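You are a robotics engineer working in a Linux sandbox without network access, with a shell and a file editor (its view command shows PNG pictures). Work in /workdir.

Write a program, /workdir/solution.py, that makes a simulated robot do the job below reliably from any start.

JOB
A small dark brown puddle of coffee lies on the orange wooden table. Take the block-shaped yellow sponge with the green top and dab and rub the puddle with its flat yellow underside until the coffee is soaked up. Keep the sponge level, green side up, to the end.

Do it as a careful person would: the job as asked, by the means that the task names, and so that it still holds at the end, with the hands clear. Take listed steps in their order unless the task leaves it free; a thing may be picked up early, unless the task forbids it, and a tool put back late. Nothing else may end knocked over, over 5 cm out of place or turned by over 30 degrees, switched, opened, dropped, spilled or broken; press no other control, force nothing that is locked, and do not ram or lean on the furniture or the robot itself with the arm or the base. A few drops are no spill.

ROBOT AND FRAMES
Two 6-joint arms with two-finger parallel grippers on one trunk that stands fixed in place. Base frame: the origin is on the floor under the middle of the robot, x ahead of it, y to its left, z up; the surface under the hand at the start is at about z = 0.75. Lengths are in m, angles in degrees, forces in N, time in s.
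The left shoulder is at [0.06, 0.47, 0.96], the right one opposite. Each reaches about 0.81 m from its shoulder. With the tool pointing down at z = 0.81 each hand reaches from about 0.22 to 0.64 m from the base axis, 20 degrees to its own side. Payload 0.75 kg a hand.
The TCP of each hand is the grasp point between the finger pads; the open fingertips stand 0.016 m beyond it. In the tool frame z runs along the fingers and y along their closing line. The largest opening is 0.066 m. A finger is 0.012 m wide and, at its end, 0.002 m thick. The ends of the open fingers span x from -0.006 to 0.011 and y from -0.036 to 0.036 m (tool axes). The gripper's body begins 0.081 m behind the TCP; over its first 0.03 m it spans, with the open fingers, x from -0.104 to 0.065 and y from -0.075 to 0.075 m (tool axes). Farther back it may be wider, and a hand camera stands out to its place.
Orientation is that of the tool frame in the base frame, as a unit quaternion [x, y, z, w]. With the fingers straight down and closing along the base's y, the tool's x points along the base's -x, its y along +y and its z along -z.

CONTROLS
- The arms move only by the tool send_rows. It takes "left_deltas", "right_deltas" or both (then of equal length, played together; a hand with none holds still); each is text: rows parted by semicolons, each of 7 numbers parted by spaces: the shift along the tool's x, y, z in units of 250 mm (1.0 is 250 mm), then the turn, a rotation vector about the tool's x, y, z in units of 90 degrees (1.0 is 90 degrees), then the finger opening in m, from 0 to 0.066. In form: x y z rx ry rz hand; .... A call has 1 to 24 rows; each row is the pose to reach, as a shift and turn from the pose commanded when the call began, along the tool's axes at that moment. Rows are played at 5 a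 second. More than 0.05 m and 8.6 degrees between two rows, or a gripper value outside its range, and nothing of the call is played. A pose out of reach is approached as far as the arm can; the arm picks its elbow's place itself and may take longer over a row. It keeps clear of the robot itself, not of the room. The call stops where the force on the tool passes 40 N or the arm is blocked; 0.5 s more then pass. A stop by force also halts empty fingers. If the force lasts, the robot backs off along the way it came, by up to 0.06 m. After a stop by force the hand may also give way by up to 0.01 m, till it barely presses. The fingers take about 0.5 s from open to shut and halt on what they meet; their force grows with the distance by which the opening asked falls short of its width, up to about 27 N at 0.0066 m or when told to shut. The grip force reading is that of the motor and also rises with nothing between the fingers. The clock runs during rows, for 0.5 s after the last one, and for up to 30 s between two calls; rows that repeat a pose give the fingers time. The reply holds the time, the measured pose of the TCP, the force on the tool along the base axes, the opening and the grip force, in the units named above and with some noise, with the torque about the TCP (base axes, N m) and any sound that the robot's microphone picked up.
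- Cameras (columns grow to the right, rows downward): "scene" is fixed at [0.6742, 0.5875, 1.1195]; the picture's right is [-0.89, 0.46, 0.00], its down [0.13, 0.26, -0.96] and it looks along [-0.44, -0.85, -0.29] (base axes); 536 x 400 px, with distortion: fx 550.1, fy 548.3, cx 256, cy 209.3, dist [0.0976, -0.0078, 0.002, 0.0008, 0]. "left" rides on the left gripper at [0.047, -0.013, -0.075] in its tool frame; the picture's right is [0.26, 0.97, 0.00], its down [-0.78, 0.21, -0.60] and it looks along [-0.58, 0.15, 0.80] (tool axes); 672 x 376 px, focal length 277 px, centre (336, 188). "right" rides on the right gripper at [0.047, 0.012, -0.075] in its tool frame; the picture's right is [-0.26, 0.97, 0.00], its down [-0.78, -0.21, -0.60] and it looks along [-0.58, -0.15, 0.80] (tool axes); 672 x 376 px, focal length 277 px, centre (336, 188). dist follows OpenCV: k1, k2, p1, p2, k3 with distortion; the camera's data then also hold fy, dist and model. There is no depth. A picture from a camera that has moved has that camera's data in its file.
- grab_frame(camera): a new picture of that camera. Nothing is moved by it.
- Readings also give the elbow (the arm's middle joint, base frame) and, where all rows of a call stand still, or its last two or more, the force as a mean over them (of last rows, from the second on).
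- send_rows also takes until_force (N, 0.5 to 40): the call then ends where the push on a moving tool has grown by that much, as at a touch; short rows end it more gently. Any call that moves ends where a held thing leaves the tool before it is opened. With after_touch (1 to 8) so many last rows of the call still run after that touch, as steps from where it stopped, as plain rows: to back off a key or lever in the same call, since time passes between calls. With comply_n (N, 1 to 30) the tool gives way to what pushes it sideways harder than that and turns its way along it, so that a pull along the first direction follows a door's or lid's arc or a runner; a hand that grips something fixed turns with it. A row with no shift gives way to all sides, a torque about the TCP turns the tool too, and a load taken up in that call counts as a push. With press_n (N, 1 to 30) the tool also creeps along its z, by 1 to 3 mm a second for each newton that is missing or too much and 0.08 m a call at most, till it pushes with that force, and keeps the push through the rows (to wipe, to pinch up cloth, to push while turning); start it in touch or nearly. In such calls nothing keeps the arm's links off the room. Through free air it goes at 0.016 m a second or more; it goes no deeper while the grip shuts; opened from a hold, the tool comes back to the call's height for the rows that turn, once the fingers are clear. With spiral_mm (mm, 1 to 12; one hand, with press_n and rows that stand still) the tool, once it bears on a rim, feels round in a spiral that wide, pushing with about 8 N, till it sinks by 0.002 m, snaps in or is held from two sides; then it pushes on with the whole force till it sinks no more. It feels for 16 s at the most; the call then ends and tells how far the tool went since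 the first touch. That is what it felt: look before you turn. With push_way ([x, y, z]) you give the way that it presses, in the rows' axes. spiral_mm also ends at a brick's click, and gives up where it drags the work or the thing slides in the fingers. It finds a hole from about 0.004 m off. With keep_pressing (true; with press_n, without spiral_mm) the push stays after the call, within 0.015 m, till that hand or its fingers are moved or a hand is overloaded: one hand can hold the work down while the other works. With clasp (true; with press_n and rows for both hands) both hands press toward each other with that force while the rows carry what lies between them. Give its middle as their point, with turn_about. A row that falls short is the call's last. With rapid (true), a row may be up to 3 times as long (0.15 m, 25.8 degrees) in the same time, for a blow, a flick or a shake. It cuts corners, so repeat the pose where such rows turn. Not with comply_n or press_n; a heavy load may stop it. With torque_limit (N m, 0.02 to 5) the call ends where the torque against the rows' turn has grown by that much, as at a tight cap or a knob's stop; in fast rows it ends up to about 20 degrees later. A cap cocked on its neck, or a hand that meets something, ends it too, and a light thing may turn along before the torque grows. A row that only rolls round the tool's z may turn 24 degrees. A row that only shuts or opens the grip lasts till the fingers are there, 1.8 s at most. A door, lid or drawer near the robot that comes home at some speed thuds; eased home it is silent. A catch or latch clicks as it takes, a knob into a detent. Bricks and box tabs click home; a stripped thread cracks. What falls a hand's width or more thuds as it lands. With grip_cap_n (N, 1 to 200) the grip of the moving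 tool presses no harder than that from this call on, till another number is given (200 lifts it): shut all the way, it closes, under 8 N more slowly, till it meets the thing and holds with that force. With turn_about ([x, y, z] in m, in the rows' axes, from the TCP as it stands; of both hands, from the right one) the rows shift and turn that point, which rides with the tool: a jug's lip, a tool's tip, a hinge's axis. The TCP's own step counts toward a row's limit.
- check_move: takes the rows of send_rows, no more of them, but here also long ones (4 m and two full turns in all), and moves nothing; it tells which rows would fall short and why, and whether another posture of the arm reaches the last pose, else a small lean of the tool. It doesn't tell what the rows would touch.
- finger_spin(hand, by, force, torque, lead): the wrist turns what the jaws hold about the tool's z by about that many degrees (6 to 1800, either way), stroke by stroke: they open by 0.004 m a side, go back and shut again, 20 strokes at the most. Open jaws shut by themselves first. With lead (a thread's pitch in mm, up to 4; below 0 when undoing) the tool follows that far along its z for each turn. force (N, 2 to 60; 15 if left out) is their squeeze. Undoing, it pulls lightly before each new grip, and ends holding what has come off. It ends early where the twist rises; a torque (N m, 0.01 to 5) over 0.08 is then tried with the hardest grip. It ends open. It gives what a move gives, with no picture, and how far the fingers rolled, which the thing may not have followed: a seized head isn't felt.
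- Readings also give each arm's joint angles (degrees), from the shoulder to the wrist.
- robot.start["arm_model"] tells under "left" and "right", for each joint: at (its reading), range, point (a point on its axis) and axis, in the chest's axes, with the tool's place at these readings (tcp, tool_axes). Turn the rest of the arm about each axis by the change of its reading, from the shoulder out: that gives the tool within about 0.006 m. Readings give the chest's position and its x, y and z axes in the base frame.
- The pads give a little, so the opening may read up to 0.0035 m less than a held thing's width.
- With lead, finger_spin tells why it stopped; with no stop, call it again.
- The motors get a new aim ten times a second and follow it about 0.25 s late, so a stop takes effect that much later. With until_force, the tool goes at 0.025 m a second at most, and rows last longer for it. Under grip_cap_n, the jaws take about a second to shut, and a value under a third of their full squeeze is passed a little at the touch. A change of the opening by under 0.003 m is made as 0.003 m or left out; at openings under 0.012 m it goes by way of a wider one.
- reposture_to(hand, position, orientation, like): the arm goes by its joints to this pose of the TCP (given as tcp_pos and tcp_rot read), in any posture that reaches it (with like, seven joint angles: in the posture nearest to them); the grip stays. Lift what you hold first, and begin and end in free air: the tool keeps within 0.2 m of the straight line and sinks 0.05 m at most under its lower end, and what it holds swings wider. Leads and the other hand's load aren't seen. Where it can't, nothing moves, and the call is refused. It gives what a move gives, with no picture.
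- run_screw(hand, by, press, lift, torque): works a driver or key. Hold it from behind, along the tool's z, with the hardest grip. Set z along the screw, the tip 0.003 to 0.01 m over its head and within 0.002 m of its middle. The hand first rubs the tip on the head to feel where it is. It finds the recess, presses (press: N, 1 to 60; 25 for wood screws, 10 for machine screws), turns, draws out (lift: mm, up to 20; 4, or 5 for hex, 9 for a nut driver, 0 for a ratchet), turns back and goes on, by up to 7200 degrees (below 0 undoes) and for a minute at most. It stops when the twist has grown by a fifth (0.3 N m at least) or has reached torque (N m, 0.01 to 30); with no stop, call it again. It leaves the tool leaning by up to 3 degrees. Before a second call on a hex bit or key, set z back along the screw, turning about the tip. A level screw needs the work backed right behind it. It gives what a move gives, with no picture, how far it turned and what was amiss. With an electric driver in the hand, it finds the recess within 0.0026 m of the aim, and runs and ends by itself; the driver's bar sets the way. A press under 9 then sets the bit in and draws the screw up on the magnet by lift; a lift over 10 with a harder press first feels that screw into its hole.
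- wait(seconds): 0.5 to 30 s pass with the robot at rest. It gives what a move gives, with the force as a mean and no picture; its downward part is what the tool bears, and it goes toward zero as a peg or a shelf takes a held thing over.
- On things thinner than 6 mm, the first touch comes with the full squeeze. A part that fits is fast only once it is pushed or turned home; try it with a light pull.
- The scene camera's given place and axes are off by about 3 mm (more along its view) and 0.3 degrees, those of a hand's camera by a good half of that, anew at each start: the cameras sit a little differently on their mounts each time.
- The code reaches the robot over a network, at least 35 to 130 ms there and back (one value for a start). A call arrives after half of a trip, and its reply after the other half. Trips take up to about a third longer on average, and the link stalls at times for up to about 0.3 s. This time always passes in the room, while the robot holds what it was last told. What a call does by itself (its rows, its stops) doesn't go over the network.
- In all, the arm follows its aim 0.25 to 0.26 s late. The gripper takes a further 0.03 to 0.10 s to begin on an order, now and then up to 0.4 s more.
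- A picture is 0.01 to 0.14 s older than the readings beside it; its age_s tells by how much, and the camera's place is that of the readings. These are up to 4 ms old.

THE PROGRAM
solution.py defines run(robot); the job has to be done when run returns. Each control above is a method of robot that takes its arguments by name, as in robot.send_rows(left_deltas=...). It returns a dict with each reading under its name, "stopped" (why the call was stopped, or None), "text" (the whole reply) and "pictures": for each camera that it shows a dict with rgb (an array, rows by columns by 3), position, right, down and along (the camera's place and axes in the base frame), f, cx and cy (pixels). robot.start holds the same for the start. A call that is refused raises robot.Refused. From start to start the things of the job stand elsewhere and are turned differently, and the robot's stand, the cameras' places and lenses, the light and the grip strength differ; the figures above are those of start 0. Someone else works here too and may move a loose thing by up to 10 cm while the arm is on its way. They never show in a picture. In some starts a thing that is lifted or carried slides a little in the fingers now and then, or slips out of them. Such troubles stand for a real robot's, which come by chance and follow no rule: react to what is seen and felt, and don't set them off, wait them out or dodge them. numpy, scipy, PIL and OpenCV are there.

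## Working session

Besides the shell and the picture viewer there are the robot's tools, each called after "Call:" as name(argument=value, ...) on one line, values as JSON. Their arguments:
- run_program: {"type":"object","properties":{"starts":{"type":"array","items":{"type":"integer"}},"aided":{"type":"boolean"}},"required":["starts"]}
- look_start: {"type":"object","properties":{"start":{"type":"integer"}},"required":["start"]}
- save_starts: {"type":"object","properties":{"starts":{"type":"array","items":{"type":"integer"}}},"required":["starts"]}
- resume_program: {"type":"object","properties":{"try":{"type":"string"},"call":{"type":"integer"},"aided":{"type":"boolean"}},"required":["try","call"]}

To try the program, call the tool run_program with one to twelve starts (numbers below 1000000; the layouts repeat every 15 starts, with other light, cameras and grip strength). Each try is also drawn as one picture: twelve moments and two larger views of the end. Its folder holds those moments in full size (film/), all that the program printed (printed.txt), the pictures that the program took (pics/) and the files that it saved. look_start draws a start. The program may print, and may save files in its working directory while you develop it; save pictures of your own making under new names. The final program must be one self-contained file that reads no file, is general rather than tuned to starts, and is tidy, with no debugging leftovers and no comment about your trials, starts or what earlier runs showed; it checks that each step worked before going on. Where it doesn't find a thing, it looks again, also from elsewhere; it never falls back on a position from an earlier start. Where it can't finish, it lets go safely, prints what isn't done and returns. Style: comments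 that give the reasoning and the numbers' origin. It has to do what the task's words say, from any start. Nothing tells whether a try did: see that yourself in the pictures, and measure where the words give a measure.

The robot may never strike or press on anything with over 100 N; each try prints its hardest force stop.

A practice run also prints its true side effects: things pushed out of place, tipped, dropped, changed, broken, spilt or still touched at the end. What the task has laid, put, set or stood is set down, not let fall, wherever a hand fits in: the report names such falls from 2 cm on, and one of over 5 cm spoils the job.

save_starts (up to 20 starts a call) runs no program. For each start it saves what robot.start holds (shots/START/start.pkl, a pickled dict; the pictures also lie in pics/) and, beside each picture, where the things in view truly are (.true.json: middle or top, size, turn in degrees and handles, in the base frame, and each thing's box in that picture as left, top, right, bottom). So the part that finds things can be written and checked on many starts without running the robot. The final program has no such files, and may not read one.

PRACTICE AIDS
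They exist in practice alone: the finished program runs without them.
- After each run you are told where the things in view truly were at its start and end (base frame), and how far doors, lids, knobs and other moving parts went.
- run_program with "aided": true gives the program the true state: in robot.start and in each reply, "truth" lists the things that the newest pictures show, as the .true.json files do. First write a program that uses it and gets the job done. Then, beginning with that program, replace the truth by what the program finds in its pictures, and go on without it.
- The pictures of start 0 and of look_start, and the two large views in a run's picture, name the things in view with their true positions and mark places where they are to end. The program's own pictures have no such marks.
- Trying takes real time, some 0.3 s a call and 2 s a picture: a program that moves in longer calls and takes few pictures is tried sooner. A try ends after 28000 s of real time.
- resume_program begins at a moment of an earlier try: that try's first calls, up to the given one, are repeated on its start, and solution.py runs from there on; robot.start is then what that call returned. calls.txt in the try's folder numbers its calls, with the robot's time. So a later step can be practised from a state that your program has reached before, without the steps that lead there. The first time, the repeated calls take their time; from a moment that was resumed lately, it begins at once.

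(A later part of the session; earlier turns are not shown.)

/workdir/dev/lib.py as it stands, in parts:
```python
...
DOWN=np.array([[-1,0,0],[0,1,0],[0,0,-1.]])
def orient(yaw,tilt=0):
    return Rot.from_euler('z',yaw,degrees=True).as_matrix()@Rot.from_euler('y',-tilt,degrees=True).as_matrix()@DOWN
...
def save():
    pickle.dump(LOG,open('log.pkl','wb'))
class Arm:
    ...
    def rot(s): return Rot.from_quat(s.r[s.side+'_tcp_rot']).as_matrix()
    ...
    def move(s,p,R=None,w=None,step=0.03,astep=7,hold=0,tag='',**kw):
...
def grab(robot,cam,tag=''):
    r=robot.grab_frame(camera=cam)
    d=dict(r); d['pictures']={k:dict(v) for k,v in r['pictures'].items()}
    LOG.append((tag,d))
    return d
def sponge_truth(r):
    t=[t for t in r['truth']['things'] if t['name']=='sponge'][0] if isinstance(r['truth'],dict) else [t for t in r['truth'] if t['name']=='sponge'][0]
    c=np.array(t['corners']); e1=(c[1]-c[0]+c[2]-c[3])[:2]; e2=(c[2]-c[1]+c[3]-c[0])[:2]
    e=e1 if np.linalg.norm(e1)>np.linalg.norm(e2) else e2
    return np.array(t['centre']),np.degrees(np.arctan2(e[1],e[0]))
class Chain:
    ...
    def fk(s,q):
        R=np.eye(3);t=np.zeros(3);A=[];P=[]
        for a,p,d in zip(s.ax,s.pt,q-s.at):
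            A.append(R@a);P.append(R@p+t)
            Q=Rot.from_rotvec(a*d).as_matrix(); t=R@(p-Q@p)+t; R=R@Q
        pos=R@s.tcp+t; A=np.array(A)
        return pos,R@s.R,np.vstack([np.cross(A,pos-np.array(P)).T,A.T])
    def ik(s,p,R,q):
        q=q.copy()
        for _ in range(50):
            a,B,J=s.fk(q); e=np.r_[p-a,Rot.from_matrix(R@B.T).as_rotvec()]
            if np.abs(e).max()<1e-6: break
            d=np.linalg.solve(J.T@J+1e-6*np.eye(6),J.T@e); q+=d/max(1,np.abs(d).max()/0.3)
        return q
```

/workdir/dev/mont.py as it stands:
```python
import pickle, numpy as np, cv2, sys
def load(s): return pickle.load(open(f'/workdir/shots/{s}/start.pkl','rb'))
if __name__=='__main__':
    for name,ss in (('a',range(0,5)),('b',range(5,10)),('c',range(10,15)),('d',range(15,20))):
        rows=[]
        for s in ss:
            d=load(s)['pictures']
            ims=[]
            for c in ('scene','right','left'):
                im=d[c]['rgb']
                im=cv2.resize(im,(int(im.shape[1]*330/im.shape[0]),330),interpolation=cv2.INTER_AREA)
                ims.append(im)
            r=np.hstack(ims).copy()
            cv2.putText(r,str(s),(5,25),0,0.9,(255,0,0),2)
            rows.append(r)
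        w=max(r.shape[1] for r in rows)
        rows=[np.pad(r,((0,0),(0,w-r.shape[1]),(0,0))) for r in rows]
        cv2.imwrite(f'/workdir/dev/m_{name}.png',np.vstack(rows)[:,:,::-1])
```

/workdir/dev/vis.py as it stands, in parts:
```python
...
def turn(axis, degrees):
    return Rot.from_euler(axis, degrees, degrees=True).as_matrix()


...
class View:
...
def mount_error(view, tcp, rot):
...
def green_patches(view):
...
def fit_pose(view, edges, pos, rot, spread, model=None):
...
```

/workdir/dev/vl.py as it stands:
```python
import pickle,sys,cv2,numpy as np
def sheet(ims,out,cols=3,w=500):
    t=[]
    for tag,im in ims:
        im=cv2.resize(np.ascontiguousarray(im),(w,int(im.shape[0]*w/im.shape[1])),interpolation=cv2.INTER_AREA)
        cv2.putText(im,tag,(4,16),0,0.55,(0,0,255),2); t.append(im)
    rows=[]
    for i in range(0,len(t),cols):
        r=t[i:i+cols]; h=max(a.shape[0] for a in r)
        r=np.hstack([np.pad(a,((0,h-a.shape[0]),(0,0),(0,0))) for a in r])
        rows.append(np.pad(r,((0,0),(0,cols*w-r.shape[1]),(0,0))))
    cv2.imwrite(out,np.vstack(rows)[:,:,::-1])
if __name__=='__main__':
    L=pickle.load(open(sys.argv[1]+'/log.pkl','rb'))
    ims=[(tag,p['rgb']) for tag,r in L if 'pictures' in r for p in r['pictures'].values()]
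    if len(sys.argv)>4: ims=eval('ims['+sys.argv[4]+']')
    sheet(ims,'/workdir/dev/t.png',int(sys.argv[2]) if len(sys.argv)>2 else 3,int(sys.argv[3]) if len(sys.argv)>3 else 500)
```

View /workdir/dev/t.png

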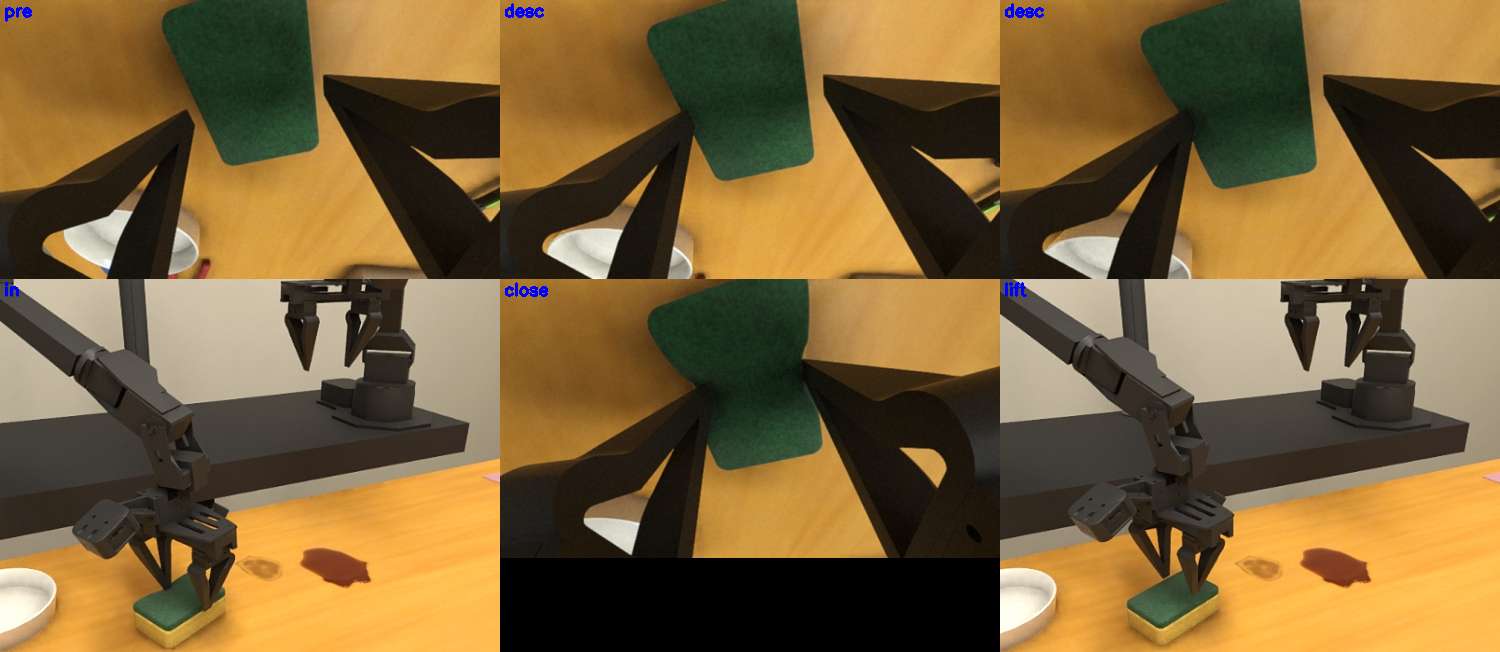

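```bash
cd /workdir/dev; cat > a6.py <<'E'
from lib import *
from mont import load
import sys
st=load(int(sys.argv[2])); ch=Chain(st,'right')
L=pickle.load(open(sys.argv[1]+'/log.pkl','rb'))
np.set_printoptions(precision=2)
prev=None
from scipy.optimize import least_squares
for tag,r in L:
    if 'right_tcp_pos' in r and 'pictures' not in r: last=r;lt=tag
    if tag!='cmd': continue
    q=np.radians(np.array(last['right_joint angles'])[ch.keep])
    pm=np.array(last['right_tcp_pos']);Rm=Rot.from_quat(last['right_tcp_rot']).as_matrix()
    p,R,J=ch.fk(q)
    qc=ch.ik(r['cp'],r['cR'],q)
    if prev is not None: print(f'{lt:6} dq',np.degrees(q-prev),'c-m',np.degrees(qc-q),'fk-read',(p-pm)*1000)
    prev=q
E
python3 a6.py ../runs/004_start1 1 | sed 's/  */ /g'
```

```text
low dq [-0.2 3. 1.9 0. -5.8 0. ] c-m [-0.1 0.47 0.57 0.04 -0.86 0.35] fk-read [-0.06 -0.17 -0.45]
rnd dq [-0.3 2.7 -2.5 -0.8 3.5 -2. ] c-m [-0.15 0.44 -0.35 -0.12 -0.26 -0.11] fk-read [ 0.01 -0.02 -0.33]
rnd dq [-0.7 0. 0.5 4.3 -2.8 2.5] c-m [-0.08 -1.5 1.12 0.05 -1.25 0.41] fk-read [0.16 0.18 0.24]
rnd dq [-0.5 0. -0.9 -3.5 3.8 -1.5] c-m [-0.17 -0.79 0.05 0.04 -0.46 -0.47] fk-read [-0.2 0.42 0.31]
rnd dq [ 1.8 0. 1.9 -0.7 -2.7 1.1] c-m [ 0.19 -0.92 0.74 -0.26 -0.83 0.37] fk-read [-0.06 0.22 -0.52]
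rnd dq [-1.8 -1.5 1.7 3.8 -2.2 -3.4] c-m [-0.17 -2.1 0.84 0.15 -1.09 -0.17] fk-read [-0.14 -0.16 -0.52]
rnd dq [ 0.4 -0.1 0. -1.6 -1.6 3. ] c-m [ 0.02 -0.35 0.6 -0.26 -0.65 0.28] fk-read [0.32 0.3 0.34]
rnd dq [ 1.9 0.3 -4. -1.9 5.1 2.8] c-m [-0. 0.32 0.08 0.12 -0.52 -0.06] fk-read [ 0.34 -0.44 -0.01]
rnd dq [-1.4 -0.5 6.6 1.1 -7.4 -4. ] c-m [-0.23 -2.25 1.1 0.06 -1.35 0.03] fk-read [-0.19 -0.16 -0.39]
rnd dq [ 1.6 0.5 -6.2 -0.2 8.9 5.3] c-m [ 0.12 0.21 0.41 0.12 -0.85 0.21] fk-read [0.03 0.15 0.28]
rnd dq [-1.4 -1.8 8.5 -0.5 -9.8 -1.2] c-m [-0.14 -2.16 0.85 0.2 -0.9 -0.08] fk-read [0.02 0.04 0.2 ]
rnd dq [-0.1 -0.1 -0.6 -0.3 0.7 -3.4] c-m [ 0.17 -0.44 -0.37 -0.19 -0.22 0.13] fk-read [ 0.29 -0.1 -0.06]
rnd dq [ 2. 2.8 -8.1 -0.7 8.1 0.7] c-m [ 0.27 0.3 0.14 -0.2 -0.85 0.23] fk-read [ 0.47 -0.27 0.13]
rnd dq [-0.5 0. 0. 1. -1.2 -1.4] c-m [-0.17 0.02 0.2 0.22 -0.8 -0.26] fk-read [-0.12 -0.01 0.16]
rnd dq [-1.9 0.1 0.1 0.2 -0.5 -0.9] c-m [-0.13 -0.78 0.55 -0.04 -0.75 0.06] fk-read [ 0.07 0.32 -0.06]
rnd dq [0. 0. 0. 0. 0. 0.] c-m [-0.13 -0.78 0.55 -0.04 -0.75 0.06] fk-read [ 0.07 0.32 -0.06]
servo dq [-3. 0. 5.4 3.5 -3.7 -3. ] c-m [-0.17 -1.89 0.57 0.05 -0.72 0.08] fk-read [-0.34 -0.34 -0.47]
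servo dq [-0.1 -0.9 0. 0. -0.2 0.1] c-m [-0.07 -2.17 0.79 -0.15 -0.9 0.12] fk-read [ 0.37 -0.01 -0.23]
servo dq [ 0. -0.4 0.1 -0.3 0. 0. ] c-m [ 0.03 -1.99 0.66 -0.06 -0.88 0.26] fk-read [ 0.21 -0.26 -0.02]
servo dq [0. 0. 0. 0. 0. 0.1] c-m [ 0.15 -1.85 0.59 0.04 -0.83 0.24] fk-read [ 0.31 -0.16 -0.22]
desc dq [ 0.2 -0.1 0.1 0. -0.7 0.1] c-m [-0.02 -1.24 0.8 0.07 -0.95 0.12] fk-read [0.12 0.27 0.55]
desc dq [ 0. 0. 0.3 0. -0.9 0. ] c-m [ 0.02 -0.7 0.78 0.09 -0.86 0.1 ] fk-read [0.03 0.28 0.44]
desc dq [ 0. 0. 0.3 0. -0.7 0. ] c-m [ 0.06 -0.16 0.73 0.12 -0.97 0.08] fk-read [0.18 0.16 0.45]
desc dq [ 0. 0. 0.4 0. -0.9 0. ] c-m [ 0.1 0.4 0.56 0.15 -0.86 0.06] fk-read [ 0.02 0.27 -0.09]
desc dq [ 0. 0.3 0.2 0. -0.6 0. ] c-m [ 0.13 0.68 0.57 0.17 -1.04 0.05] fk-read [ 0.02 -0.02 0.35]
desc dq [ 0.1 0.7 0.2 0. -0.9 0. ] c-m [ 0.07 0.57 0.55 0.2 -0.91 0.03] fk-read [-0.43 0.05 -0.04]
```

```bash
cd /workdir; cat >> dev/lib.py <<'E'
STICK=np.radians([0.13,1.25,0.5,0.15,0.25,0.2])
def diff(p,R,p0,R0): return np.r_[p-p0,Rot.from_matrix(R@R0.T).as_rotvec()]
def plus(p,R,d): return p+d[:3],Rot.from_rotvec(d[3:]).as_matrix()@R
class Arm2(Arm):
    def __init__(s,robot,side):
        super().__init__(robot,side); s.cR=DOWN.copy(); s.ch=Chain(robot.start,side); s.bias=np.zeros(6)
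    @property
    def q(s): return np.radians(np.array(s.r[s.side+'_joint angles'])[s.ch.keep])
    def go(s,p,R,w=None,learn=True,tag='go',step=0.03,**kw):
        q=s.q; a,B,_=s.ch.fk(q)
        qd=s.ch.ik(*plus(a,B,diff(p,R,s.pos,s.rot)),q); J=s.ch.fk(qd)[2]
        lead=J@(STICK*np.clip((qd-q)/np.radians(0.15),-1,1))
        s.move(*plus(p,R,s.bias+lead),w=w,hold=1,step=step,tag=tag,**kw)
        e=diff(p,R,s.pos,s.rot)
        if learn: s.bias+=0.8*e
        print('     miss',np.round(R.T@e[:3]*1000,1),np.round(np.degrees(R.T@e[3:]),1))
        return e
E
cat > dev/e3.py <<'E'
def corners(r):
    t=[t for t in r['truth'] if t['name']=='sponge']
    return (t[0]['centre'],t[0]['top_z'],t[0]['corners']) if t else None
def run(robot):
    try:
        c,yaw=sponge_truth(robot.start); print(c,yaw)
        yaw=(yaw+90)%180-90
        a=Arm2(robot,'right')
        off,g,m=mount_error(View(robot.start['pictures']['right']),a.pos,a.rot); print(off,g,m)
        st={'top':c+[0,0,.016],'S':turn('z',yaw)}
        def look(tag,keep=True):
            g=grab(robot,'right',tag); v=View(g['pictures']['right']); v.pos=v.pos+a.rot@off
            o,e=max(green_patches(v),key=lambda p:len(p[0]))
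            p,R,miss=fit_pose(v,e,st['top'],st['S'],[.02,.02,.02,5,5,10])
            tip=R.T@(a.pos+a.rot[:,2]*0.016-p); rel=Rot.from_matrix(R.T@a.rot@DOWN).as_rotvec(degrees=True)
            print('  LOOK',tag,'tip',np.round(tip*1000,1),'rel',np.round(rel,1),'miss',miss.mean().round(2),corners(g)[:2])
            if keep: st['top'],st['S']=p,R
            return p,R
        a.go(st['top']+[0,0,0.08]-st['S'][:,0]*0.025,orient(yaw),learn=False)
        for lat in (0.003,-0.002,0.0):
            p,R=st['top'],st['S']
            a.go(p+R@[-0.02,0,0.016+0.045],R@DOWN)
            p,R=look('survey')
            for h in (0.028,0.018,0.012,0.008,0.005,0.003):
                a.go(p+R@[0,lat,0.016+h],R@DOWN)
                if h==0.012: p,R=look('near')
            look('pre',False)
            for h in (-0.003,-0.010,-0.017,-0.023):
                a.go(p+R@[0,lat,0.016+h],R@DOWN,learn=False,step=0.004)
            look('in',False); grab(robot,'scene','in')
            if lat!=0: a.go(p+R@[0,lat,0.016+0.02],R@DOWN,learn=False)
        for w in (0.056,0.048,0.040,0.032,0.024):
            a.move(a.cp,w=w,hold=3,tag='close'); g=grab(robot,'right','close'); print(corners(g))
        grab(robot,'scene','closed')
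        a.go(a.pos+[0,0,0.04],a.rot,learn=False,step=0.01,tag='lift'); g=grab(robot,'scene','lift'); print(corners(g)); grab(robot,'right','lift')
    finally: save()
E
cat dev/vis.py dev/lib.py dev/e3.py > solution.py
```

```text
(no output)
```

Call:
run_program(starts=[1], aided=true)

```text
start 1: the program ran to its end; ended at 54 s after 65 calls; force stops 0; side effects: sponge tipped; sponge is still touched; picture: runs/005_start1/film.png
truly, at the start (base frame, m): sponge middle [0.439, -0.136, 0.766]; cleaning dish middle [0.34, -0.33, 0.763], turned 180.0 degrees; front right bare motor middle [0.612, -0.084, 0.771], turned to -0.0 degrees (shut 0.0, open 360.0); pliers middle [0.372, -0.48, 0.758], turned -100.0 degrees; toothbrush middle [0.28, -0.48, 0.758], turned -85.0 degrees; front left bare motor middle [0.663, -0.242, 0.771], turned to 0.0 degrees (shut 0.0, open 360.0); third head strap link middle [0.67, 0.11, 0.762], turned to -0.0 degrees (shut -60.0, open 60.0); second head strap link middle [0.683, 0.081, 0.762], turned to -0.0 degrees (shut -60.0, open 60.0); fourth head strap link middle [0.691, 0.136, 0.762], turned to -0.0 degrees (shut -60.0, open 60.0); bare quadcopter middle [0.716, -0.138, 0.78], turned -162.0 degrees
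truly, at the end (base frame, m): sponge middle [0.452, -0.131, 0.809]; front right bare motor middle [0.612, -0.084, 0.771], turned to -0.0 degrees (shut 0.0, open 360.0); cleaning dish middle [0.34, -0.33, 0.763], turned 180.0 degrees; front left bare motor middle [0.663, -0.242, 0.771], turned to 0.0 degrees (shut 0.0, open 360.0); bare quadcopter middle [0.716, -0.138, 0.78], turned -162.0 degrees; second head strap link middle [0.683, 0.081, 0.762], turned to -0.0 degrees (shut -60.0, open 60.0); rear right bare motor middle [0.754, -0.038, 0.771], turned to -0.0 degrees (shut 0.0, open 360.0); first head strap link middle [0.709, 0.066, 0.762], turned to -0.0 degrees (shut -60.0, open 60.0); third head strap link middle [0.67, 0.11, 0.762], turned to -0.0 degrees (shut -60.0, open 60.0); spiral cable wrap middle [0.708, 0.098, 0.756], turned 112.0 degrees; fourth head strap link middle [0.691, 0.136, 0.762], turned to -0.0 degrees (shut -60.0, open 60.0); fifth head strap link middle [0.726, 0.143, 0.762], turned to -0.0 degrees (shut -60.0, open 60.0); sixth head strap link middle [0.758, 0.138, 0.762], turned to -0.0 degrees (shut -60.0, open 60.0); long antenna middle [0.851, -0.103, 0.755], turned -79.0 degrees; video goggles middle [0.829, 0.071, 0.783], turned -167.0 degrees; seventh head strap link middle [0.788, 0.148, 0.761], turned to -0.0 degrees (shut -60.0, open 60.0)
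truly, parts that move: front right bare motor turns from 0 (shut) to 360 (open) degrees: -0 at the start, -0 to -0 on the way, -0 at the end; front left bare motor turns from 0 (shut) to 360 (open) degrees: 0 at the start, 0 to 0 on the way, 0 at the end; third head strap link turns from -60 (shut) to 60 (open) degrees: -0 at the start, -0 to -0 on the way, -0 at the end; second head strap link turns from -60 (shut) to 60 (open) degrees: -0 at the start, -0 to -0 on the way, -0 at the end; fourth head strap link turns from -60 (shut) to 60 (open) degrees: -0 at the start, -0 to -0 on the way, -0 at the end; first head strap link turns from -60 (shut) to 60 (open) degrees: -0 at the start, -0 to -0 on the way, -0 at the end; rear right bare motor turns from 0 (shut) to 360 (open) degrees: -0 at the start, -0 to -0 on the way, -0 at the end; rear left bare motor turns from 0 (shut) to 360 (open) degrees: 0 at the start, 0 to 0 on the way, 0 at the end
[ 0.4 -0.1 -0.2]
go t=42.1 pos=[ 0.4368 -0.1414  0.7858] err=[ 4.7  1.  10.5] rerr=[ 0.6 -0.9 -0.2] F=[3.6, 2.0, 7.2] w=0.0659 g=0.0 stop=None q=[39.9, 42.5, 0.0, 78.8, 3.7, 59.5, 104.3]
     miss [ 0.4 -1.   2.8] [ 0.7 -0.2 -0. ]
go t=43.2 pos=[ 0.438  -0.1402  0.7808] err=[ 1.8 -1.7  7.2] rerr=[-0.  -0.1  0.1] F=[-9.9, -9.5, 6.1] w=0.0659 g=0.0 stop=None q=[39.9, 43.3, 0.0, 78.3, 3.7, 59.3, 104.3]
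     miss [-0.  -2.8  3.9] [ 0.6 -0.2 -0. ]
  LOOK in tip [ -1.5   0.2 -23.3] rel [16.   2.6 -0.7] miss 1.43 ([0.44, -0.137, 0.771], 0.795)
close t=44.9 pos=[ 0.4387 -0.1394  0.7805] err=[ 2.5 -0.9  6.9] rerr=[ 0.1 -0.2  0.1] F=[-4.8, -6.0, 6.4] w=0.0558 g=2.5 stop=None q=[39.9, 43.4, 0.0, 78.1, 3.7, 59.3, 104.3]
([0.44, -0.136, 0.772], 0.797, [[0.429, -0.191, 0.77], [0.488, -0.162, 0.777], [0.452, -0.083, 0.776], [0.392, -0.109, 0.767]])
close t=46.3 pos=[ 0.4392 -0.1389  0.7804] err=[ 3.  -0.4  6.8] rerr=[ 0.2 -0.3 -0.1] F=[5.7, 4.8, 1.2] w=0.0493 g=4.8 stop=stopped in row 1 (right hand): the held thing left the tool; the commanded pose is now the measured one q=[39.9, 43.4, 0.0, 78.1, 3.7, 59.1, 104.3]
([0.44, -0.136, 0.772], 0.798, [[0.429, -0.19, 0.772], [0.488, -0.16, 0.777], [0.453, -0.083, 0.775], [0.392, -0.108, 0.769]])
close t=47.9 pos=[ 0.44   -0.139   0.7811] err=[ 3.8 -0.5  7.5] rerr=[ 0.1 -0.4  0.1] F=[-7.1, -5.5, 0.5] w=0.0414 g=5.9 stop=None q=[39.8, 43.4, 0.0, 78.0, 3.6, 59.1, 104.3]
([0.441, -0.135, 0.773], 0.799, [[0.429, -0.19, 0.773], [0.489, -0.159, 0.776], [0.455, -0.084, 0.775], [0.393, -0.108, 0.77]])
close t=49.5 pos=[ 0.4404 -0.1392  0.7813] err=[ 4.2 -0.7  7.7] rerr=[ 0.1 -0.5  0.1] F=[2.1, 1.9, 0.2] w=0.0338 g=8.6 stop=None q=[39.8, 43.4, 0.0, 78.0, 3.5, 59.1, 104.3]
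([0.441, -0.135, 0.773], 0.8, [[0.429, -0.189, 0.775], [0.489, -0.158, 0.776], [0.456, -0.086, 0.775], [0.395, -0.109, 0.771]])
close t=51.2 pos=[ 0.4405 -0.1392  0.7815] err=[ 4.3 -0.7  7.9] rerr=[ 0.1 -0.6  0.2] F=[2.4, 1.4, 0.5] w=0.0263 g=11.0 stop=None q=[39.8, 43.4, 0.0, 77.9, 3.5, 59.1, 104.3]
([0.442, -0.135, 0.773], 0.801, [[0.43, -0.188, 0.777], [0.489, -0.156, 0.774], [0.457, -0.088, 0.774], [0.396, -0.111, 0.773]])
lift t=53.5 pos=[ 0.4446 -0.137   0.8318] err=[-1.9 -2.9 -8.4] rerr=[-0.9  1.1 -0. ] F=[-0.2, -0.3, -8.9] w=0.0248 g=5.7 stop=None q=[39.7, 38.6, 0.0, 76.3, 3.3, 64.3, 104.7]
     miss [-0.8 -4.4 10.4] [ 1.2 -0.3 -0.2]
([0.452, -0.131, 0.809], 0.842, [[0.44, -0.184, 0.817], [0.497, -0.158, 0.798], [0.463, -0.079, 0.802], [0.406, -0.104, 0.821]])
```

```bash
cd /workdir/dev; grep -E 'miss|LOOK' ../runs/005_start1/printed.txt | sed -e 's/  */ /g' | tr -d '\n' | sed 's/LOOK/\nLOOK/g; s/ miss \[/ m[/g'; echo; python3 - <<'E'
import pickle
from vl import sheet
L=pickle.load(open('../runs/005_start1/log.pkl','rb'))
ims=[(tag,p['rgb'] if c!='scene' else p['rgb'][260:400,90:340]) for tag,r in L if 'pictures' in r for c,p in r['pictures'].items()]
sel=[2,3,4,7,8,9,12,13,14,19,20,21]
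sheet([ims[i] for i in sel],'t.png',3,450)
E
```

```text
 m[-0. 2.1 -5. ] [-1.1 0.4 0.3] m[ 1.7 2.9 -6.6] [-1.1 0.3 0.3] 
LOOK survey tip [-22.9 -1.5 36.1] rel [ 1.2 -3.1 -0.1] miss 0.17 ([0.439, -0.136, 0.766], 0.782) m[ 0.7 1.6 -2.6] [-0.3 0. -0.1] m[-0.3 0.5 0.9] [-0.1 0.1 0. ] m[ 0.2 0.1 -0.7] [-0.1 0.1 0. ] 
LOOK near tip [ 0.4 1.6 10.4] rel [-0.1 0.2 0. ] miss 0.25 ([0.439, -0.136, 0.766], 0.782) m[-0.1 -2.4 1.2] [0.5 0.1 0.1] m[-0. 1.2 -0.2] [-0.2 -0.1 -0.2] m[-0.8 -0.8 1.1] [ 0.1 -0. 0. ] 
LOOK pre tip [-0.9 3.5 4.3] rel [0.1 0.1 0.1] miss 0.24 ([0.439, -0.136, 0.766], 0.782) m[-0.1 1.2 -0.1] [-0.1 0. -0.1] m[-0.6 -0.6 2.1] [ 0.2 -0.1 -0. ] m[-0.1 0.7 1.8] [ 0.1 -0.1 -0.1] m[-0.4 -0.3 3.3] [ 0.1 -0.1 0.2] 
LOOK in tip [ -2.3 3. -22.8] rel [-12. 1.4 0.6] miss 0.91 ([0.437, -0.137, 0.769], 0.791) m[-1. -1.1 0.9] [ 0.1 0.2 -0. ] m[-0.5 -0.6 1.4] [-0. -0. 0.] 
LOOK survey tip [-20.2 1.6 46.7] rel [-0. -0.4 -0.5] miss 0.16 ([0.439, -0.136, 0.766], 0.782) m[0.5 0.7 0.5] [-0. -0.2 -0.1] m[ 0.8 0.5 -1.7] [ 0. 0.3 -0.1] m[-0.3 -0.3 -0.5] [-0. 0. -0.2] 
LOOK near tip [-0.8 -3. 11.3] rel [-0.2 0.4 -0. ] miss 0.26 ([0.439, -0.136, 0.766], 0.782) m[ 0.3 1. -0.9] [-0.3 0.2 -0. ] m[-0.7 0.1 1.4] [ 0.1 -0.2 0.4] m[-0.4 -0.7 0.5] [ 0.2 -0.1 -0. ] 
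LOOK pre tip [-0.6 -1.4 3.6] rel [0.2 0.2 0. ] miss 0.28 ([0.439, -0.136, 0.766], 0.782) m[-0. 0.1 -0. ] [-0.1 -0. -0.2] m[ 0. -0.7 1.1] [ 0.2 -0.1 -0. ] m[ 0.1 -1.6 2.6] [ 0.4 -0.1 0.1] m[ 0.2 -2.2 3.7] [ 0.7 -0.1 0.1] 
LOOK in tip [ -1.7 -1.2 -21.9] rel [11.1 1.8 -0.2] miss 1.2 ([0.441, -0.135, 0.769], 0.79) m[ 0.8 -1.3 0.6] [-0.1 -0.1 -0.2] m[-0.5 -2.4 0.1] [ 0.1 -0. -0.3] 
LOOK survey tip [-21.3 7.3 45.3] rel [ 0.4 -0.4 -0.5] miss 0.16 ([0.436, -0.138, 0.766], 0.782) m[0.3 1.6 0.3] [-0. -0. 0.2] m[-1.5 -0.5 1.5] [ 0.3 -0.4 0.1] m[ 2.2 1.8 -2. ] [-0.2 0.4 0. ] 
LOOK near tip [ 1.8 -2.9 9.6] rel [-0.4 0. 0.2] miss 0.26 ([0.436, -0.138, 0.766], 0.782) m[-0. -0.8 0.2] [ 0.2 -0. -0.2] m[-0.4 -0.3 -0.4] [-0.1 -0.2 0.1] m[ 0.5 0.3 -0.1] [-0.1 0.2 0.1] 
LOOK pre tip [ 0.2 -0.8 3.1] rel [-0.2 -0.1 0.1] miss 0.26 ([0.436, -0.138, 0.766], 0.782) m[ 0.5 0.1 -0.6] [ 0.2 -0. -0. ] m[ 0.1 -1.6 1.5] [ 0.4 -0.1 -0.2] m[ 0.4 -1. 2.8] [ 0.7 -0.2 -0. ] m[-0. -2.8 3.9] [ 0.6 -0.2 -0. ] 
LOOK in tip [ -1.5 0.2 -23.3] rel [16. 2.6 -0.7] miss 1.43 ([0.44, -0.137, 0.771], 0.795) m[-0.8 -4.4 10.4] [ 1.2 -0.3 -0.2]
```

View /workdir/dev/t.png

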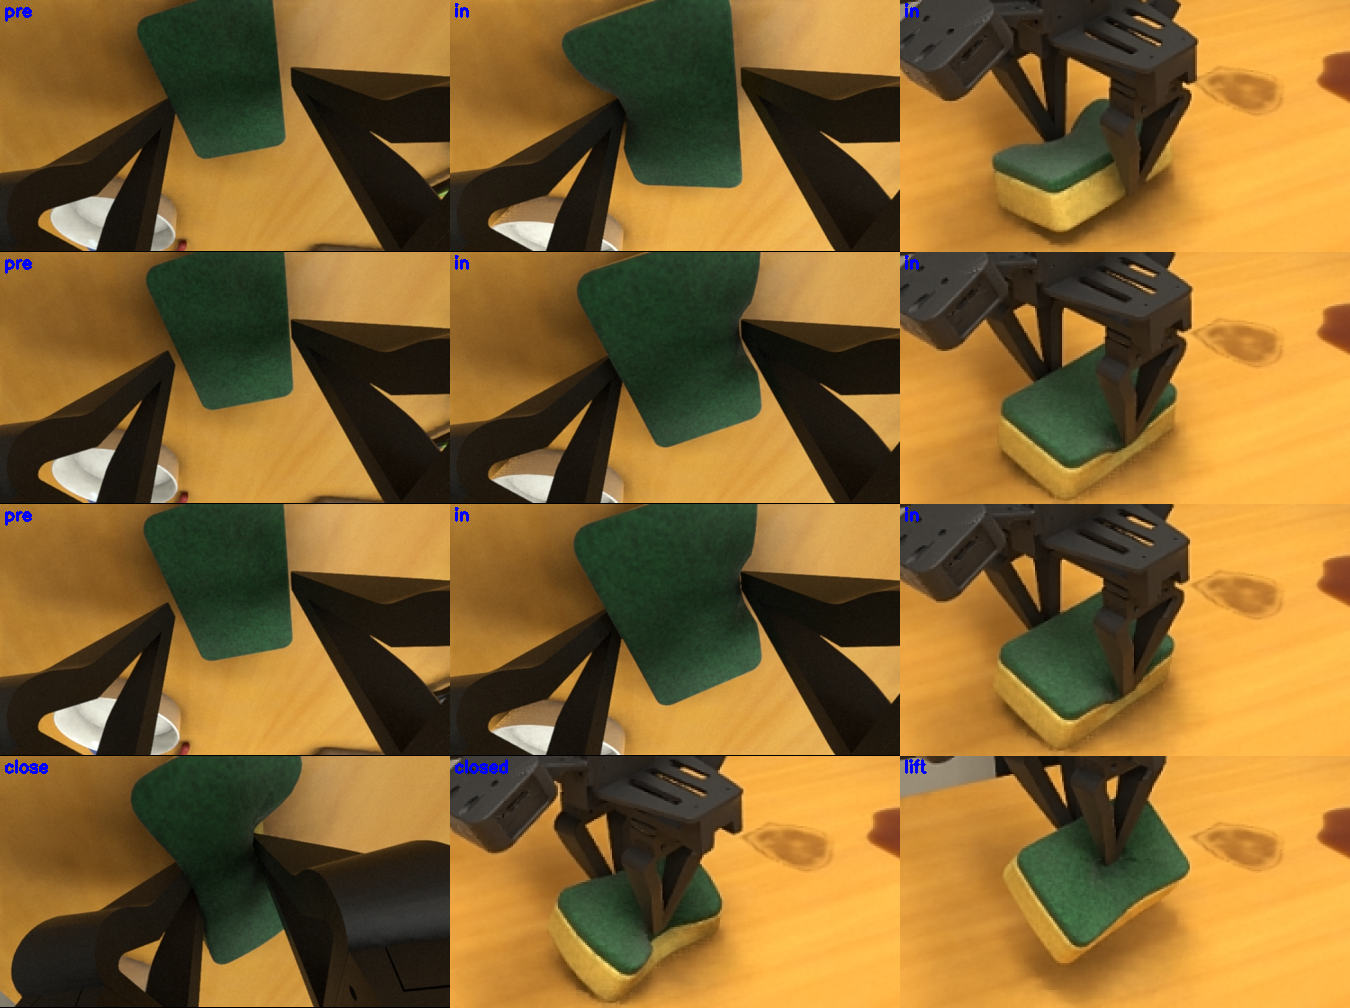

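```bash
cd /workdir; cat > dev/e4.py <<'E'
def corners(r):
    t=[t for t in r['truth'] if t['name']=='sponge']
    return (t[0]['centre'],t[0]['top_z'],t[0]['corners']) if t else None
def run(robot):
    try:
        c,yaw=sponge_truth(robot.start); print(c,yaw)
        yaw=(yaw+90)%180-90
        a=Arm2(robot,'right')
        off,g,m=mount_error(View(robot.start['pictures']['right']),a.pos,a.rot); print(off,g,m)
        st={'top':c+[0,0,.016],'S':turn('z',yaw)}
        def look(tag,keep=True):
            g=grab(robot,'right',tag); v=View(g['pictures']['right']); v.pos=v.pos+a.rot@off
            o,e=max(green_patches(v),key=lambda p:len(p[0]))
            p,R,miss=fit_pose(v,e,st['top'],st['S'],[.02,.02,.02,5,5,10])
            t1,t2=[R.T@(a.pos+a.rot@[0,s*0.033,0.016]-p) for s in (1,-1)]; rel=Rot.from_matrix(R.T@a.rot@DOWN).as_rotvec(degrees=True)
            print('  LOOK',tag,'tips',np.round(t1*1000,1),np.round(t2*1000,1),'rel',np.round(rel,1),'miss',miss.mean().round(2),corners(g)[:2])
            if keep: st['top'],st['S']=p,R
            return p,R
        def at(p,R,s,y,z,roll):
            G=R@turn('x',-s*roll)@DOWN
            return p+R@[0,s*y,z]-G@[0,s*0.033,0.016],G
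        a.go(st['top']+[0,0,0.08]-st['S'][:,0]*0.025,orient(yaw),learn=False)
        for s,push in ((1,0.006),(-1,0.006),(1,0.0)):
            p,R=st['top'],st['S']
            a.go(p+R@[-0.02,0,0.016+0.045],R@DOWN)
            p,R=look('survey')
            for z in (0.02,0.010,0.004):
                a.go(*at(p,R,s,0.038,z,11))
            p,R=look('near')
            for z in (-0.003,-0.009):
                a.go(*at(p,R,s,0.038,z,11))
            a.go(*at(p,R,s,0.029,-0.009,11),step=0.003)
            look('pushed',False)
            for k in (1,2,3):
                a.go(*at(p,R,s,0.029-push*k/3,-0.009,11*(1-k/3)),learn=False)
            look('rolled',False)
            for z in (-0.016,-0.024):
                a.go(*at(p,R,s,0.029-push,z,0),learn=False,step=0.004)
            look('in',False); grab(robot,'scene','in')
            a.go(*at(p,R,s,0.029-push,0.02,0),learn=False,step=0.01)
    finally: save()
E
cat dev/vis.py dev/lib.py dev/e4.py > solution.py
cat > dev/show.sh <<'E'
grep -E 'miss|LOOK' $1/printed.txt | sed -e 's/  */ /g' | tr -d '\n' | sed 's/LOOK/\nLOOK/g; s/ miss \[/ m[/g; s/\] \[[^]]*\] m\[/] m[/g'; echo
E
```

```text
(no output)
```

Call:
run_program(starts=[1], aided=true)

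```text
start 1: the program ran to its end; ended at 52 s after 58 calls; force stops 0; side effects: sponge is still touched; picture: runs/006_start1/film.png
truly, at the start (base frame, m): sponge middle [0.439, -0.136, 0.766]; cleaning dish middle [0.34, -0.33, 0.763], turned 180.0 degrees; front right bare motor middle [0.612, -0.084, 0.771], turned to -0.0 degrees (shut 0.0, open 360.0); pliers middle [0.372, -0.48, 0.758], turned -100.0 degrees; toothbrush middle [0.28, -0.48, 0.758], turned -85.0 degrees; front left bare motor middle [0.663, -0.242, 0.771], turned to 0.0 degrees (shut 0.0, open 360.0); third head strap link middle [0.67, 0.11, 0.762], turned to -0.0 degrees (shut -60.0, open 60.0); second head strap link middle [0.683, 0.081, 0.762], turned to -0.0 degrees (shut -60.0, open 60.0); fourth head strap link middle [0.691, 0.136, 0.762], turned to -0.0 degrees (shut -60.0, open 60.0); bare quadcopter middle [0.716, -0.138, 0.78], turned -162.0 degrees
truly, at the end (base frame, m): sponge middle [0.41, -0.135, 0.832]; cleaning dish middle [0.34, -0.33, 0.763], turned 180.0 degrees; front left bare motor middle [0.663, -0.242, 0.771], turned to 0.0 degrees (shut 0.0, open 360.0); bare quadcopter middle [0.716, -0.138, 0.78], turned -162.0 degrees; second head strap link middle [0.683, 0.081, 0.762], turned to -0.0 degrees (shut -60.0, open 60.0); pliers middle [0.372, -0.48, 0.758], turned -100.0 degrees; rear right bare motor middle [0.754, -0.038, 0.771], turned to -0.0 degrees (shut 0.0, open 360.0); third head strap link middle [0.67, 0.11, 0.762], turned to -0.0 degrees (shut -60.0, open 60.0); first head strap link middle [0.709, 0.066, 0.762], turned to -0.0 degrees (shut -60.0, open 60.0); toothbrush middle [0.28, -0.48, 0.758], turned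 -85.0 degrees; spiral cable wrap middle [0.708, 0.098, 0.756], turned 112.0 degrees; fourth head strap link middle [0.691, 0.136, 0.762], turned to -0.0 degrees (shut -60.0, open 60.0); fifth head strap link middle [0.726, 0.143, 0.762], turned to -0.0 degrees (shut -60.0, open 60.0); sixth head strap link middle [0.758, 0.138, 0.762], turned to -0.0 degrees (shut -60.0, open 60.0); long antenna middle [0.851, -0.103, 0.755], turned -79.0 degrees
truly, parts that move: front right bare motor turns from 0 (shut) to 360 (open) degrees: -0 at the start, -0 to -0 on the way, -0 at the end; front left bare motor turns from 0 (shut) to 360 (open) degrees: 0 at the start, 0 to 0 on the way, 0 at the end; third head strap link turns from -60 (shut) to 60 (open) degrees: -0 at the start, -0 to -0 on the way, -0 at the end; second head strap link turns from -60 (shut) to 60 (open) degrees: -0 at the start, -0 to -0 on the way, -0 at the end; fourth head strap link turns from -60 (shut) to 60 (open) degrees: -0 at the start, -0 to -0 on the way, -0 at the end; first head strap link turns from -60 (shut) to 60 (open) degrees: -0 at the start, -0 to -0 on the way, -0 at the end; rear right bare motor turns from 0 (shut) to 360 (open) degrees: -0 at the start, -0 to -0 on the way, -0 at the end; rear left bare motor turns from 0 (shut) to 360 (open) degrees: 0 at the start, 0 to 0 on the way, 0 at the end
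s [ 1.7 -1.1 -6.5] [-0.9 -0.  -0.4]
  LOOK near tips [-2.8 33.  -8.1] [ -0.6 -32.8  -2.8] rel [-4.5 -4.1  2.1] miss 0.25 ([0.409, -0.135, 0.802], 0.834)
go t=42.1 pos=[ 0.4254 -0.1342  0.8294] err=[-13.1   0.6   0.1] rerr=[ 0.8 -9.9  3.3] F=[-15.5, -11.4, 3.2] w=0.0659 g=0.0 stop=None q=[36.4, 70.4, 0.0, 22.8, 18.2, 120.0, 110.6]
     miss [-2.9  5.6 -9.8] [6.5 4.2 1.7]
go t=42.9 pos=[ 0.4237 -0.1337  0.8276] err=[-20.4   1.7   1.1] rerr=[  1.  -15.    5.9] F=[-16.9, -11.5, 2.4] w=0.0659 g=0.1 stop=None q=[36.4, 71.1, 0.0, 21.9, 18.8, 120.7, 110.7]
     miss [-3.5  6.5 -6.4] [5.9 3.9 2. ]
go t=43.8 pos=[ 0.4211 -0.1354  0.8261] err=[-23.7   3.4  -4.9] rerr=[  1.2 -18.3   7.4] F=[5.5, 3.7, 0.3] w=0.0659 g=0.0 stop=None q=[35.8, 70.9, 0.0, 23.5, 20.5, 120.5, 111.3]
     miss [-2.3 -1.2 -7.6] [4.1 2.5 1.4]
  LOOK pushed tips [ -2.8  32.3 -11.7] [ -0.7 -33.1  -2.8] rel [-7.7 -3.8  2.1] miss 0.24 ([0.405, -0.136, 0.8], 0.832)
go t=44.9 pos=[ 0.4161 -0.1373  0.8351] err=[-34.9   0.1 -18.4] rerr=[ -0.1 -16.3   7.6] F=[29.6, 21.1, -5.2] w=0.0659 g=0.1 stop=None q=[35.4, 64.8, 0.0, 33.9, 21.3, 115.5, 111.0]
     miss [-2.9  8.1 -2.2] [0.9 0.5 0.5]
go t=45.8 pos=[ 0.4161 -0.1396  0.8337] err=[-33.1  -0.9 -18.3] rerr=[ -0.1 -16.    7. ] F=[28.9, 19.5, -4.7] w=0.0659 g=0.1 stop=None q=[35.4, 59.9, 0.0, 42.6, 19.6, 108.6, 109.3]
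     miss [-0.5  6.9 -0.8] [0.8 0.2 0.3]
go t=46.8 pos=[ 0.4134 -0.1402  0.8327] err=[-32.8  -2.  -18.2] rerr=[ -0.  -16.1   7.1] F=[26.6, 17.6, -4.7] w=0.0659 g=0.1 stop=None q=[35.8, 55.5, 0.0, 50.1, 18.1, 102.1, 108.1]
     miss [-0.4  7.6 -0.6] [0.9 0.3 0.6]
  LOOK rolled tips [-2.9 32.9 -7.2] [ -0.5 -32.9  -3. ] rel [-3.6 -2.7  2.2] miss 0.25 ([0.399, -0.14, 0.804], 0.835)
go t=48.9 pos=[ 0.4157 -0.1386  0.8273] err=[-24.4   1.8  -1.2] rerr=[  1.2 -18.2   7.4] F=[-19.5, -14.4, 2.6] w=0.0659 g=0.0 stop=None q=[35.8, 56.3, 0.0, 49.5, 18.2, 101.5, 108.1]
     miss [-0.7  2.5  3.2] [1.2 0.2 0.6]
go t=50.4 pos=[ 0.4141 -0.1392  0.8183] err=[-18.    1.8   0.6] rerr=[  1.2 -18.4   7. ] F=[4.0, 2.9, 4.6] w=0.0659 g=0.0 stop=None q=[35.8, 56.7, 0.0, 50.4, 18.1, 100.3, 108.1]
     miss [ 0.8 -1.   2.8] [1.1 0.2 0.1]
  LOOK in tips [-3.8 33.1 -4.7] [ -0.7 -32.8  -2.7] rel [-1.7 -4.2  2.7] miss 0.29 ([0.399, -0.139, 0.788], 0.821)
go t=52.3 pos=[ 0.4256 -0.136   0.8614] err=[-34.8   3.8   3.3] rerr=[  0.8 -18.1   7.5] F=[-23.1, -16.0, -0.7] w=0.0659 g=0.1 stop=None q=[35.5, 57.4, 0.0, 40.7, 18.5, 109.1, 110.3]
     miss [-5.7 12.3  1.1] [1.1 0.6 0.4]
```

```bash
cd /workdir/dev; sh show.sh ../runs/006_start1 | head -9; python3 - <<'E'
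import pickle
from vl import sheet
L=pickle.load(open('../runs/006_start1/log.pkl','rb'))
ims=[(tag,p['rgb'] if c!='scene' else p['rgb'][260:400,90:340]) for tag,r in L if 'pictures' in r for c,p in r['pictures'].items()]
sel=[2,3,4,5,6,7]
sheet([ims[i] for i in sel],'t.png',3,450)
E
```

```text
 m[-0. 2.1 -5. ] m[ 1.7 2.9 -6.6] [-1.1 0.3 0.3] 
LOOK survey tips [-22.8 31.5 36.8] [-22.9 -34.5 35.4] rel [ 1.2 -3.1 -0.1] miss 0.17 ([0.439, -0.136, 0.766], 0.782) m[-0.2 -0.5 -0.6] m[ 0.4 1. -2.2] m[ 1. -0.3 -1.8] [-0.2 -0. -0.1] 
LOOK near tips [ 1.9 36.4 0. ] [ 1.7 -28.4 12.7] rel [-11. 0.2 -0.2] miss 0.18 ([0.439, -0.136, 0.766], 0.782) m[-0.7 -0.5 2.8] m[-1.1 1.1 0. ] m[ 0.5 -0.4 0. ] [-0.2 0.1 0.3] 
LOOK pushed tips [-0.1 32.6 -8.8] [ 0.4 -32.1 4.1] rel [-11.2 0. 0.4] miss 0.19 ([0.436, -0.138, 0.766], 0.782) m[ 0.1 -0.3 0.1] m[ 0.2 -0.2 0.3] m[-0.3 -0.7 1.1] [ 0.1 0.2 -0.1] 
LOOK rolled tips [-0.2 32. -7.1] [ -2.6 -33.9 -5.6] rel [-1.3 0.1 -2.1] miss 0.24 ([0.431, -0.139, 0.767], 0.783) m[ 0.1 1. -0.1] m[-0.2 -0.8 2.8] [ 0.4 0.1 -0.2] 
LOOK in tips [ -0.9 32.1 -18.1] [ -3.9 -33.7 -21.8] rel [ 3.2 0.4 -2.5] miss 0.39 ([0.431, -0.14, 0.767], 0.784) m[-2.2 -1.8 2.2] m[-1.1 -0.4 1.3] [0.3 0.2 0.1] 
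LOOK survey tips [-20.9 58.6 48.9] [-21. -7.4 48.6] rel [ 0.2 -0.1 -0.1] miss 0.14 ([0.418, -0.145, 0.766], 0.782) m[ 0.1 -0.9 1.9] m[ 0.3 1. -1.5] m[-0.2 -0.7 0.7] [-0. -0.1 -0.1] 
LOOK near tips [-2.4 26. 18.5] [ -2.3 -39. 7. ] rel [10.1 0.5 0.2] miss 0.26 ([0.418, -0.145, 0.766], 0.782) m[1. 1.1 0.3] m[-0.1 0.3 0.9] m[-1.3 -0.9 -0.5] [ 0.3 -0.4 0.1] 
LOOK pushed tips [-2.5 32.9 3.4] [ -2.4 -31.7 -9.8] rel [11.6 0.6 0.2] miss 0.25 ([0.421, -0.145, 0.766], 0.782) m[ 0.7 -0.3 -0.1] m[ 0. 0.1 -0.3] m[-0. 0.3 -0.5] [-0.1 -0.1 -0.2] 
```

View /workdir/dev/t.png

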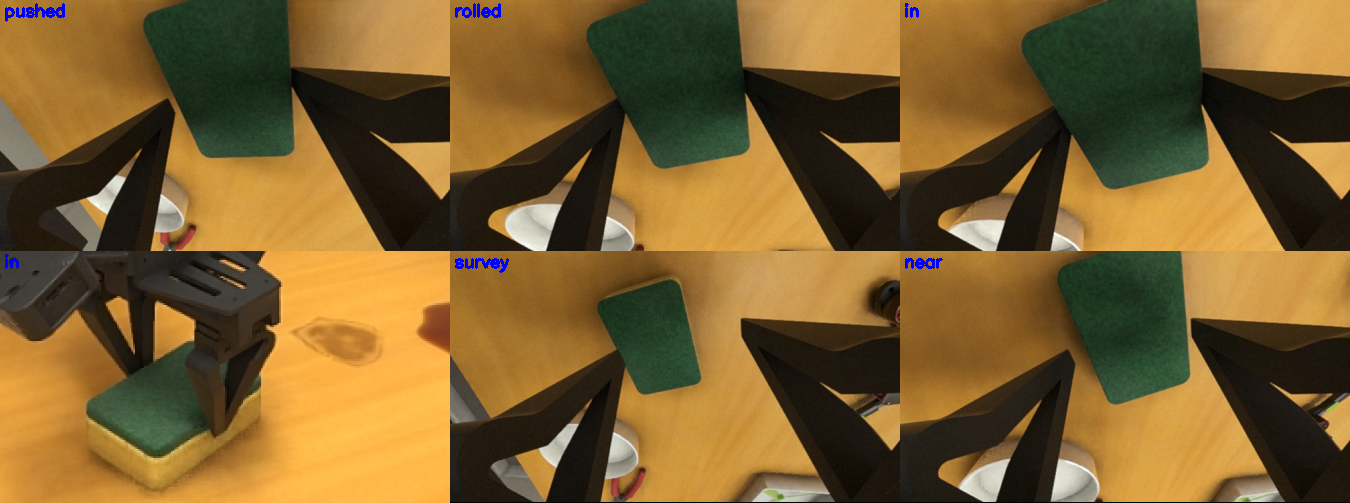

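```bash
cd /workdir/dev; sh show.sh ../runs/006_start1 | sed -n '10,12p'; python3 - <<'E'
import pickle
from vl import sheet
L=pickle.load(open('../runs/006_start1/log.pkl','rb'))
ims=[(tag,p['rgb'] if c!='scene' else p['rgb'][200:400,50:400]) for tag,r in L if 'pictures' in r for c,p in r['pictures'].items()]
sel=[10,11,12]
sheet([ims[i] for i in sel],'t.png',3,450)
E
ls ../runs/006_start1/film; sed -n 1,3p ../runs/006_start1/printed.txt
```

```text
LOOK rolled tips [ -0. 34. -10.9] [ -1.8 -31.9 -11.6] rel [ 0.6 -0. -1.5] miss 0.22 ([0.426, -0.144, 0.766], 0.782) m[1. 0.7 0.3] m[ 0.2 -0.5 -0.9] [-0.1 0.1 0.1] 
LOOK in tips [ -1.2 33.8 -26. ] [ -0.7 -32.2 -26.6] rel [ 0.6 -0.1 0.4] miss 0.24 ([0.426, -0.144, 0.766], 0.782) m[-0.5 -1.3 -0.8] m[ 0.3 0.3 -1.3] [ 0. 0.1 -0.1] 
LOOK survey tips [-6.2 28.4 23.9] [ -0.8 -32.1 -2. ] rel [23.3 -5.3 3.7] miss 0.26 ([0.404, -0.133, 0.8], 0.829) m[-1.5 -0.1 1.9] m[0.7 1.6 1.5] m[ 1.7 -1.1 -6.5] [-0.9 -0. -0.4] 
00_0s.png
01_5s.png
02_11s.png
03_17s.png
04_18s.png
05_24s.png
06_34s.png
07_39s.png
08_45s.png
09_50s.png
10_51s.png
11_52s.png
[ 0.439 -0.136  0.766] 112.98871680208063
[ 0.0002 -0.0026 -0.0002] 1.0 0.37656732514959895
go t=2.8 pos=[ 0.4273 -0.1138  0.857 ] err=[-3.7 -0.9  3.7] rerr=[-0.5  0.5  0.6] F=[-13.4, -13.0, 1.2] w=0.0659 g=0.1 stop=None q=[44.1, 38.5, 0.0, 71.3, 0.1, 71.4, 110.8]
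```

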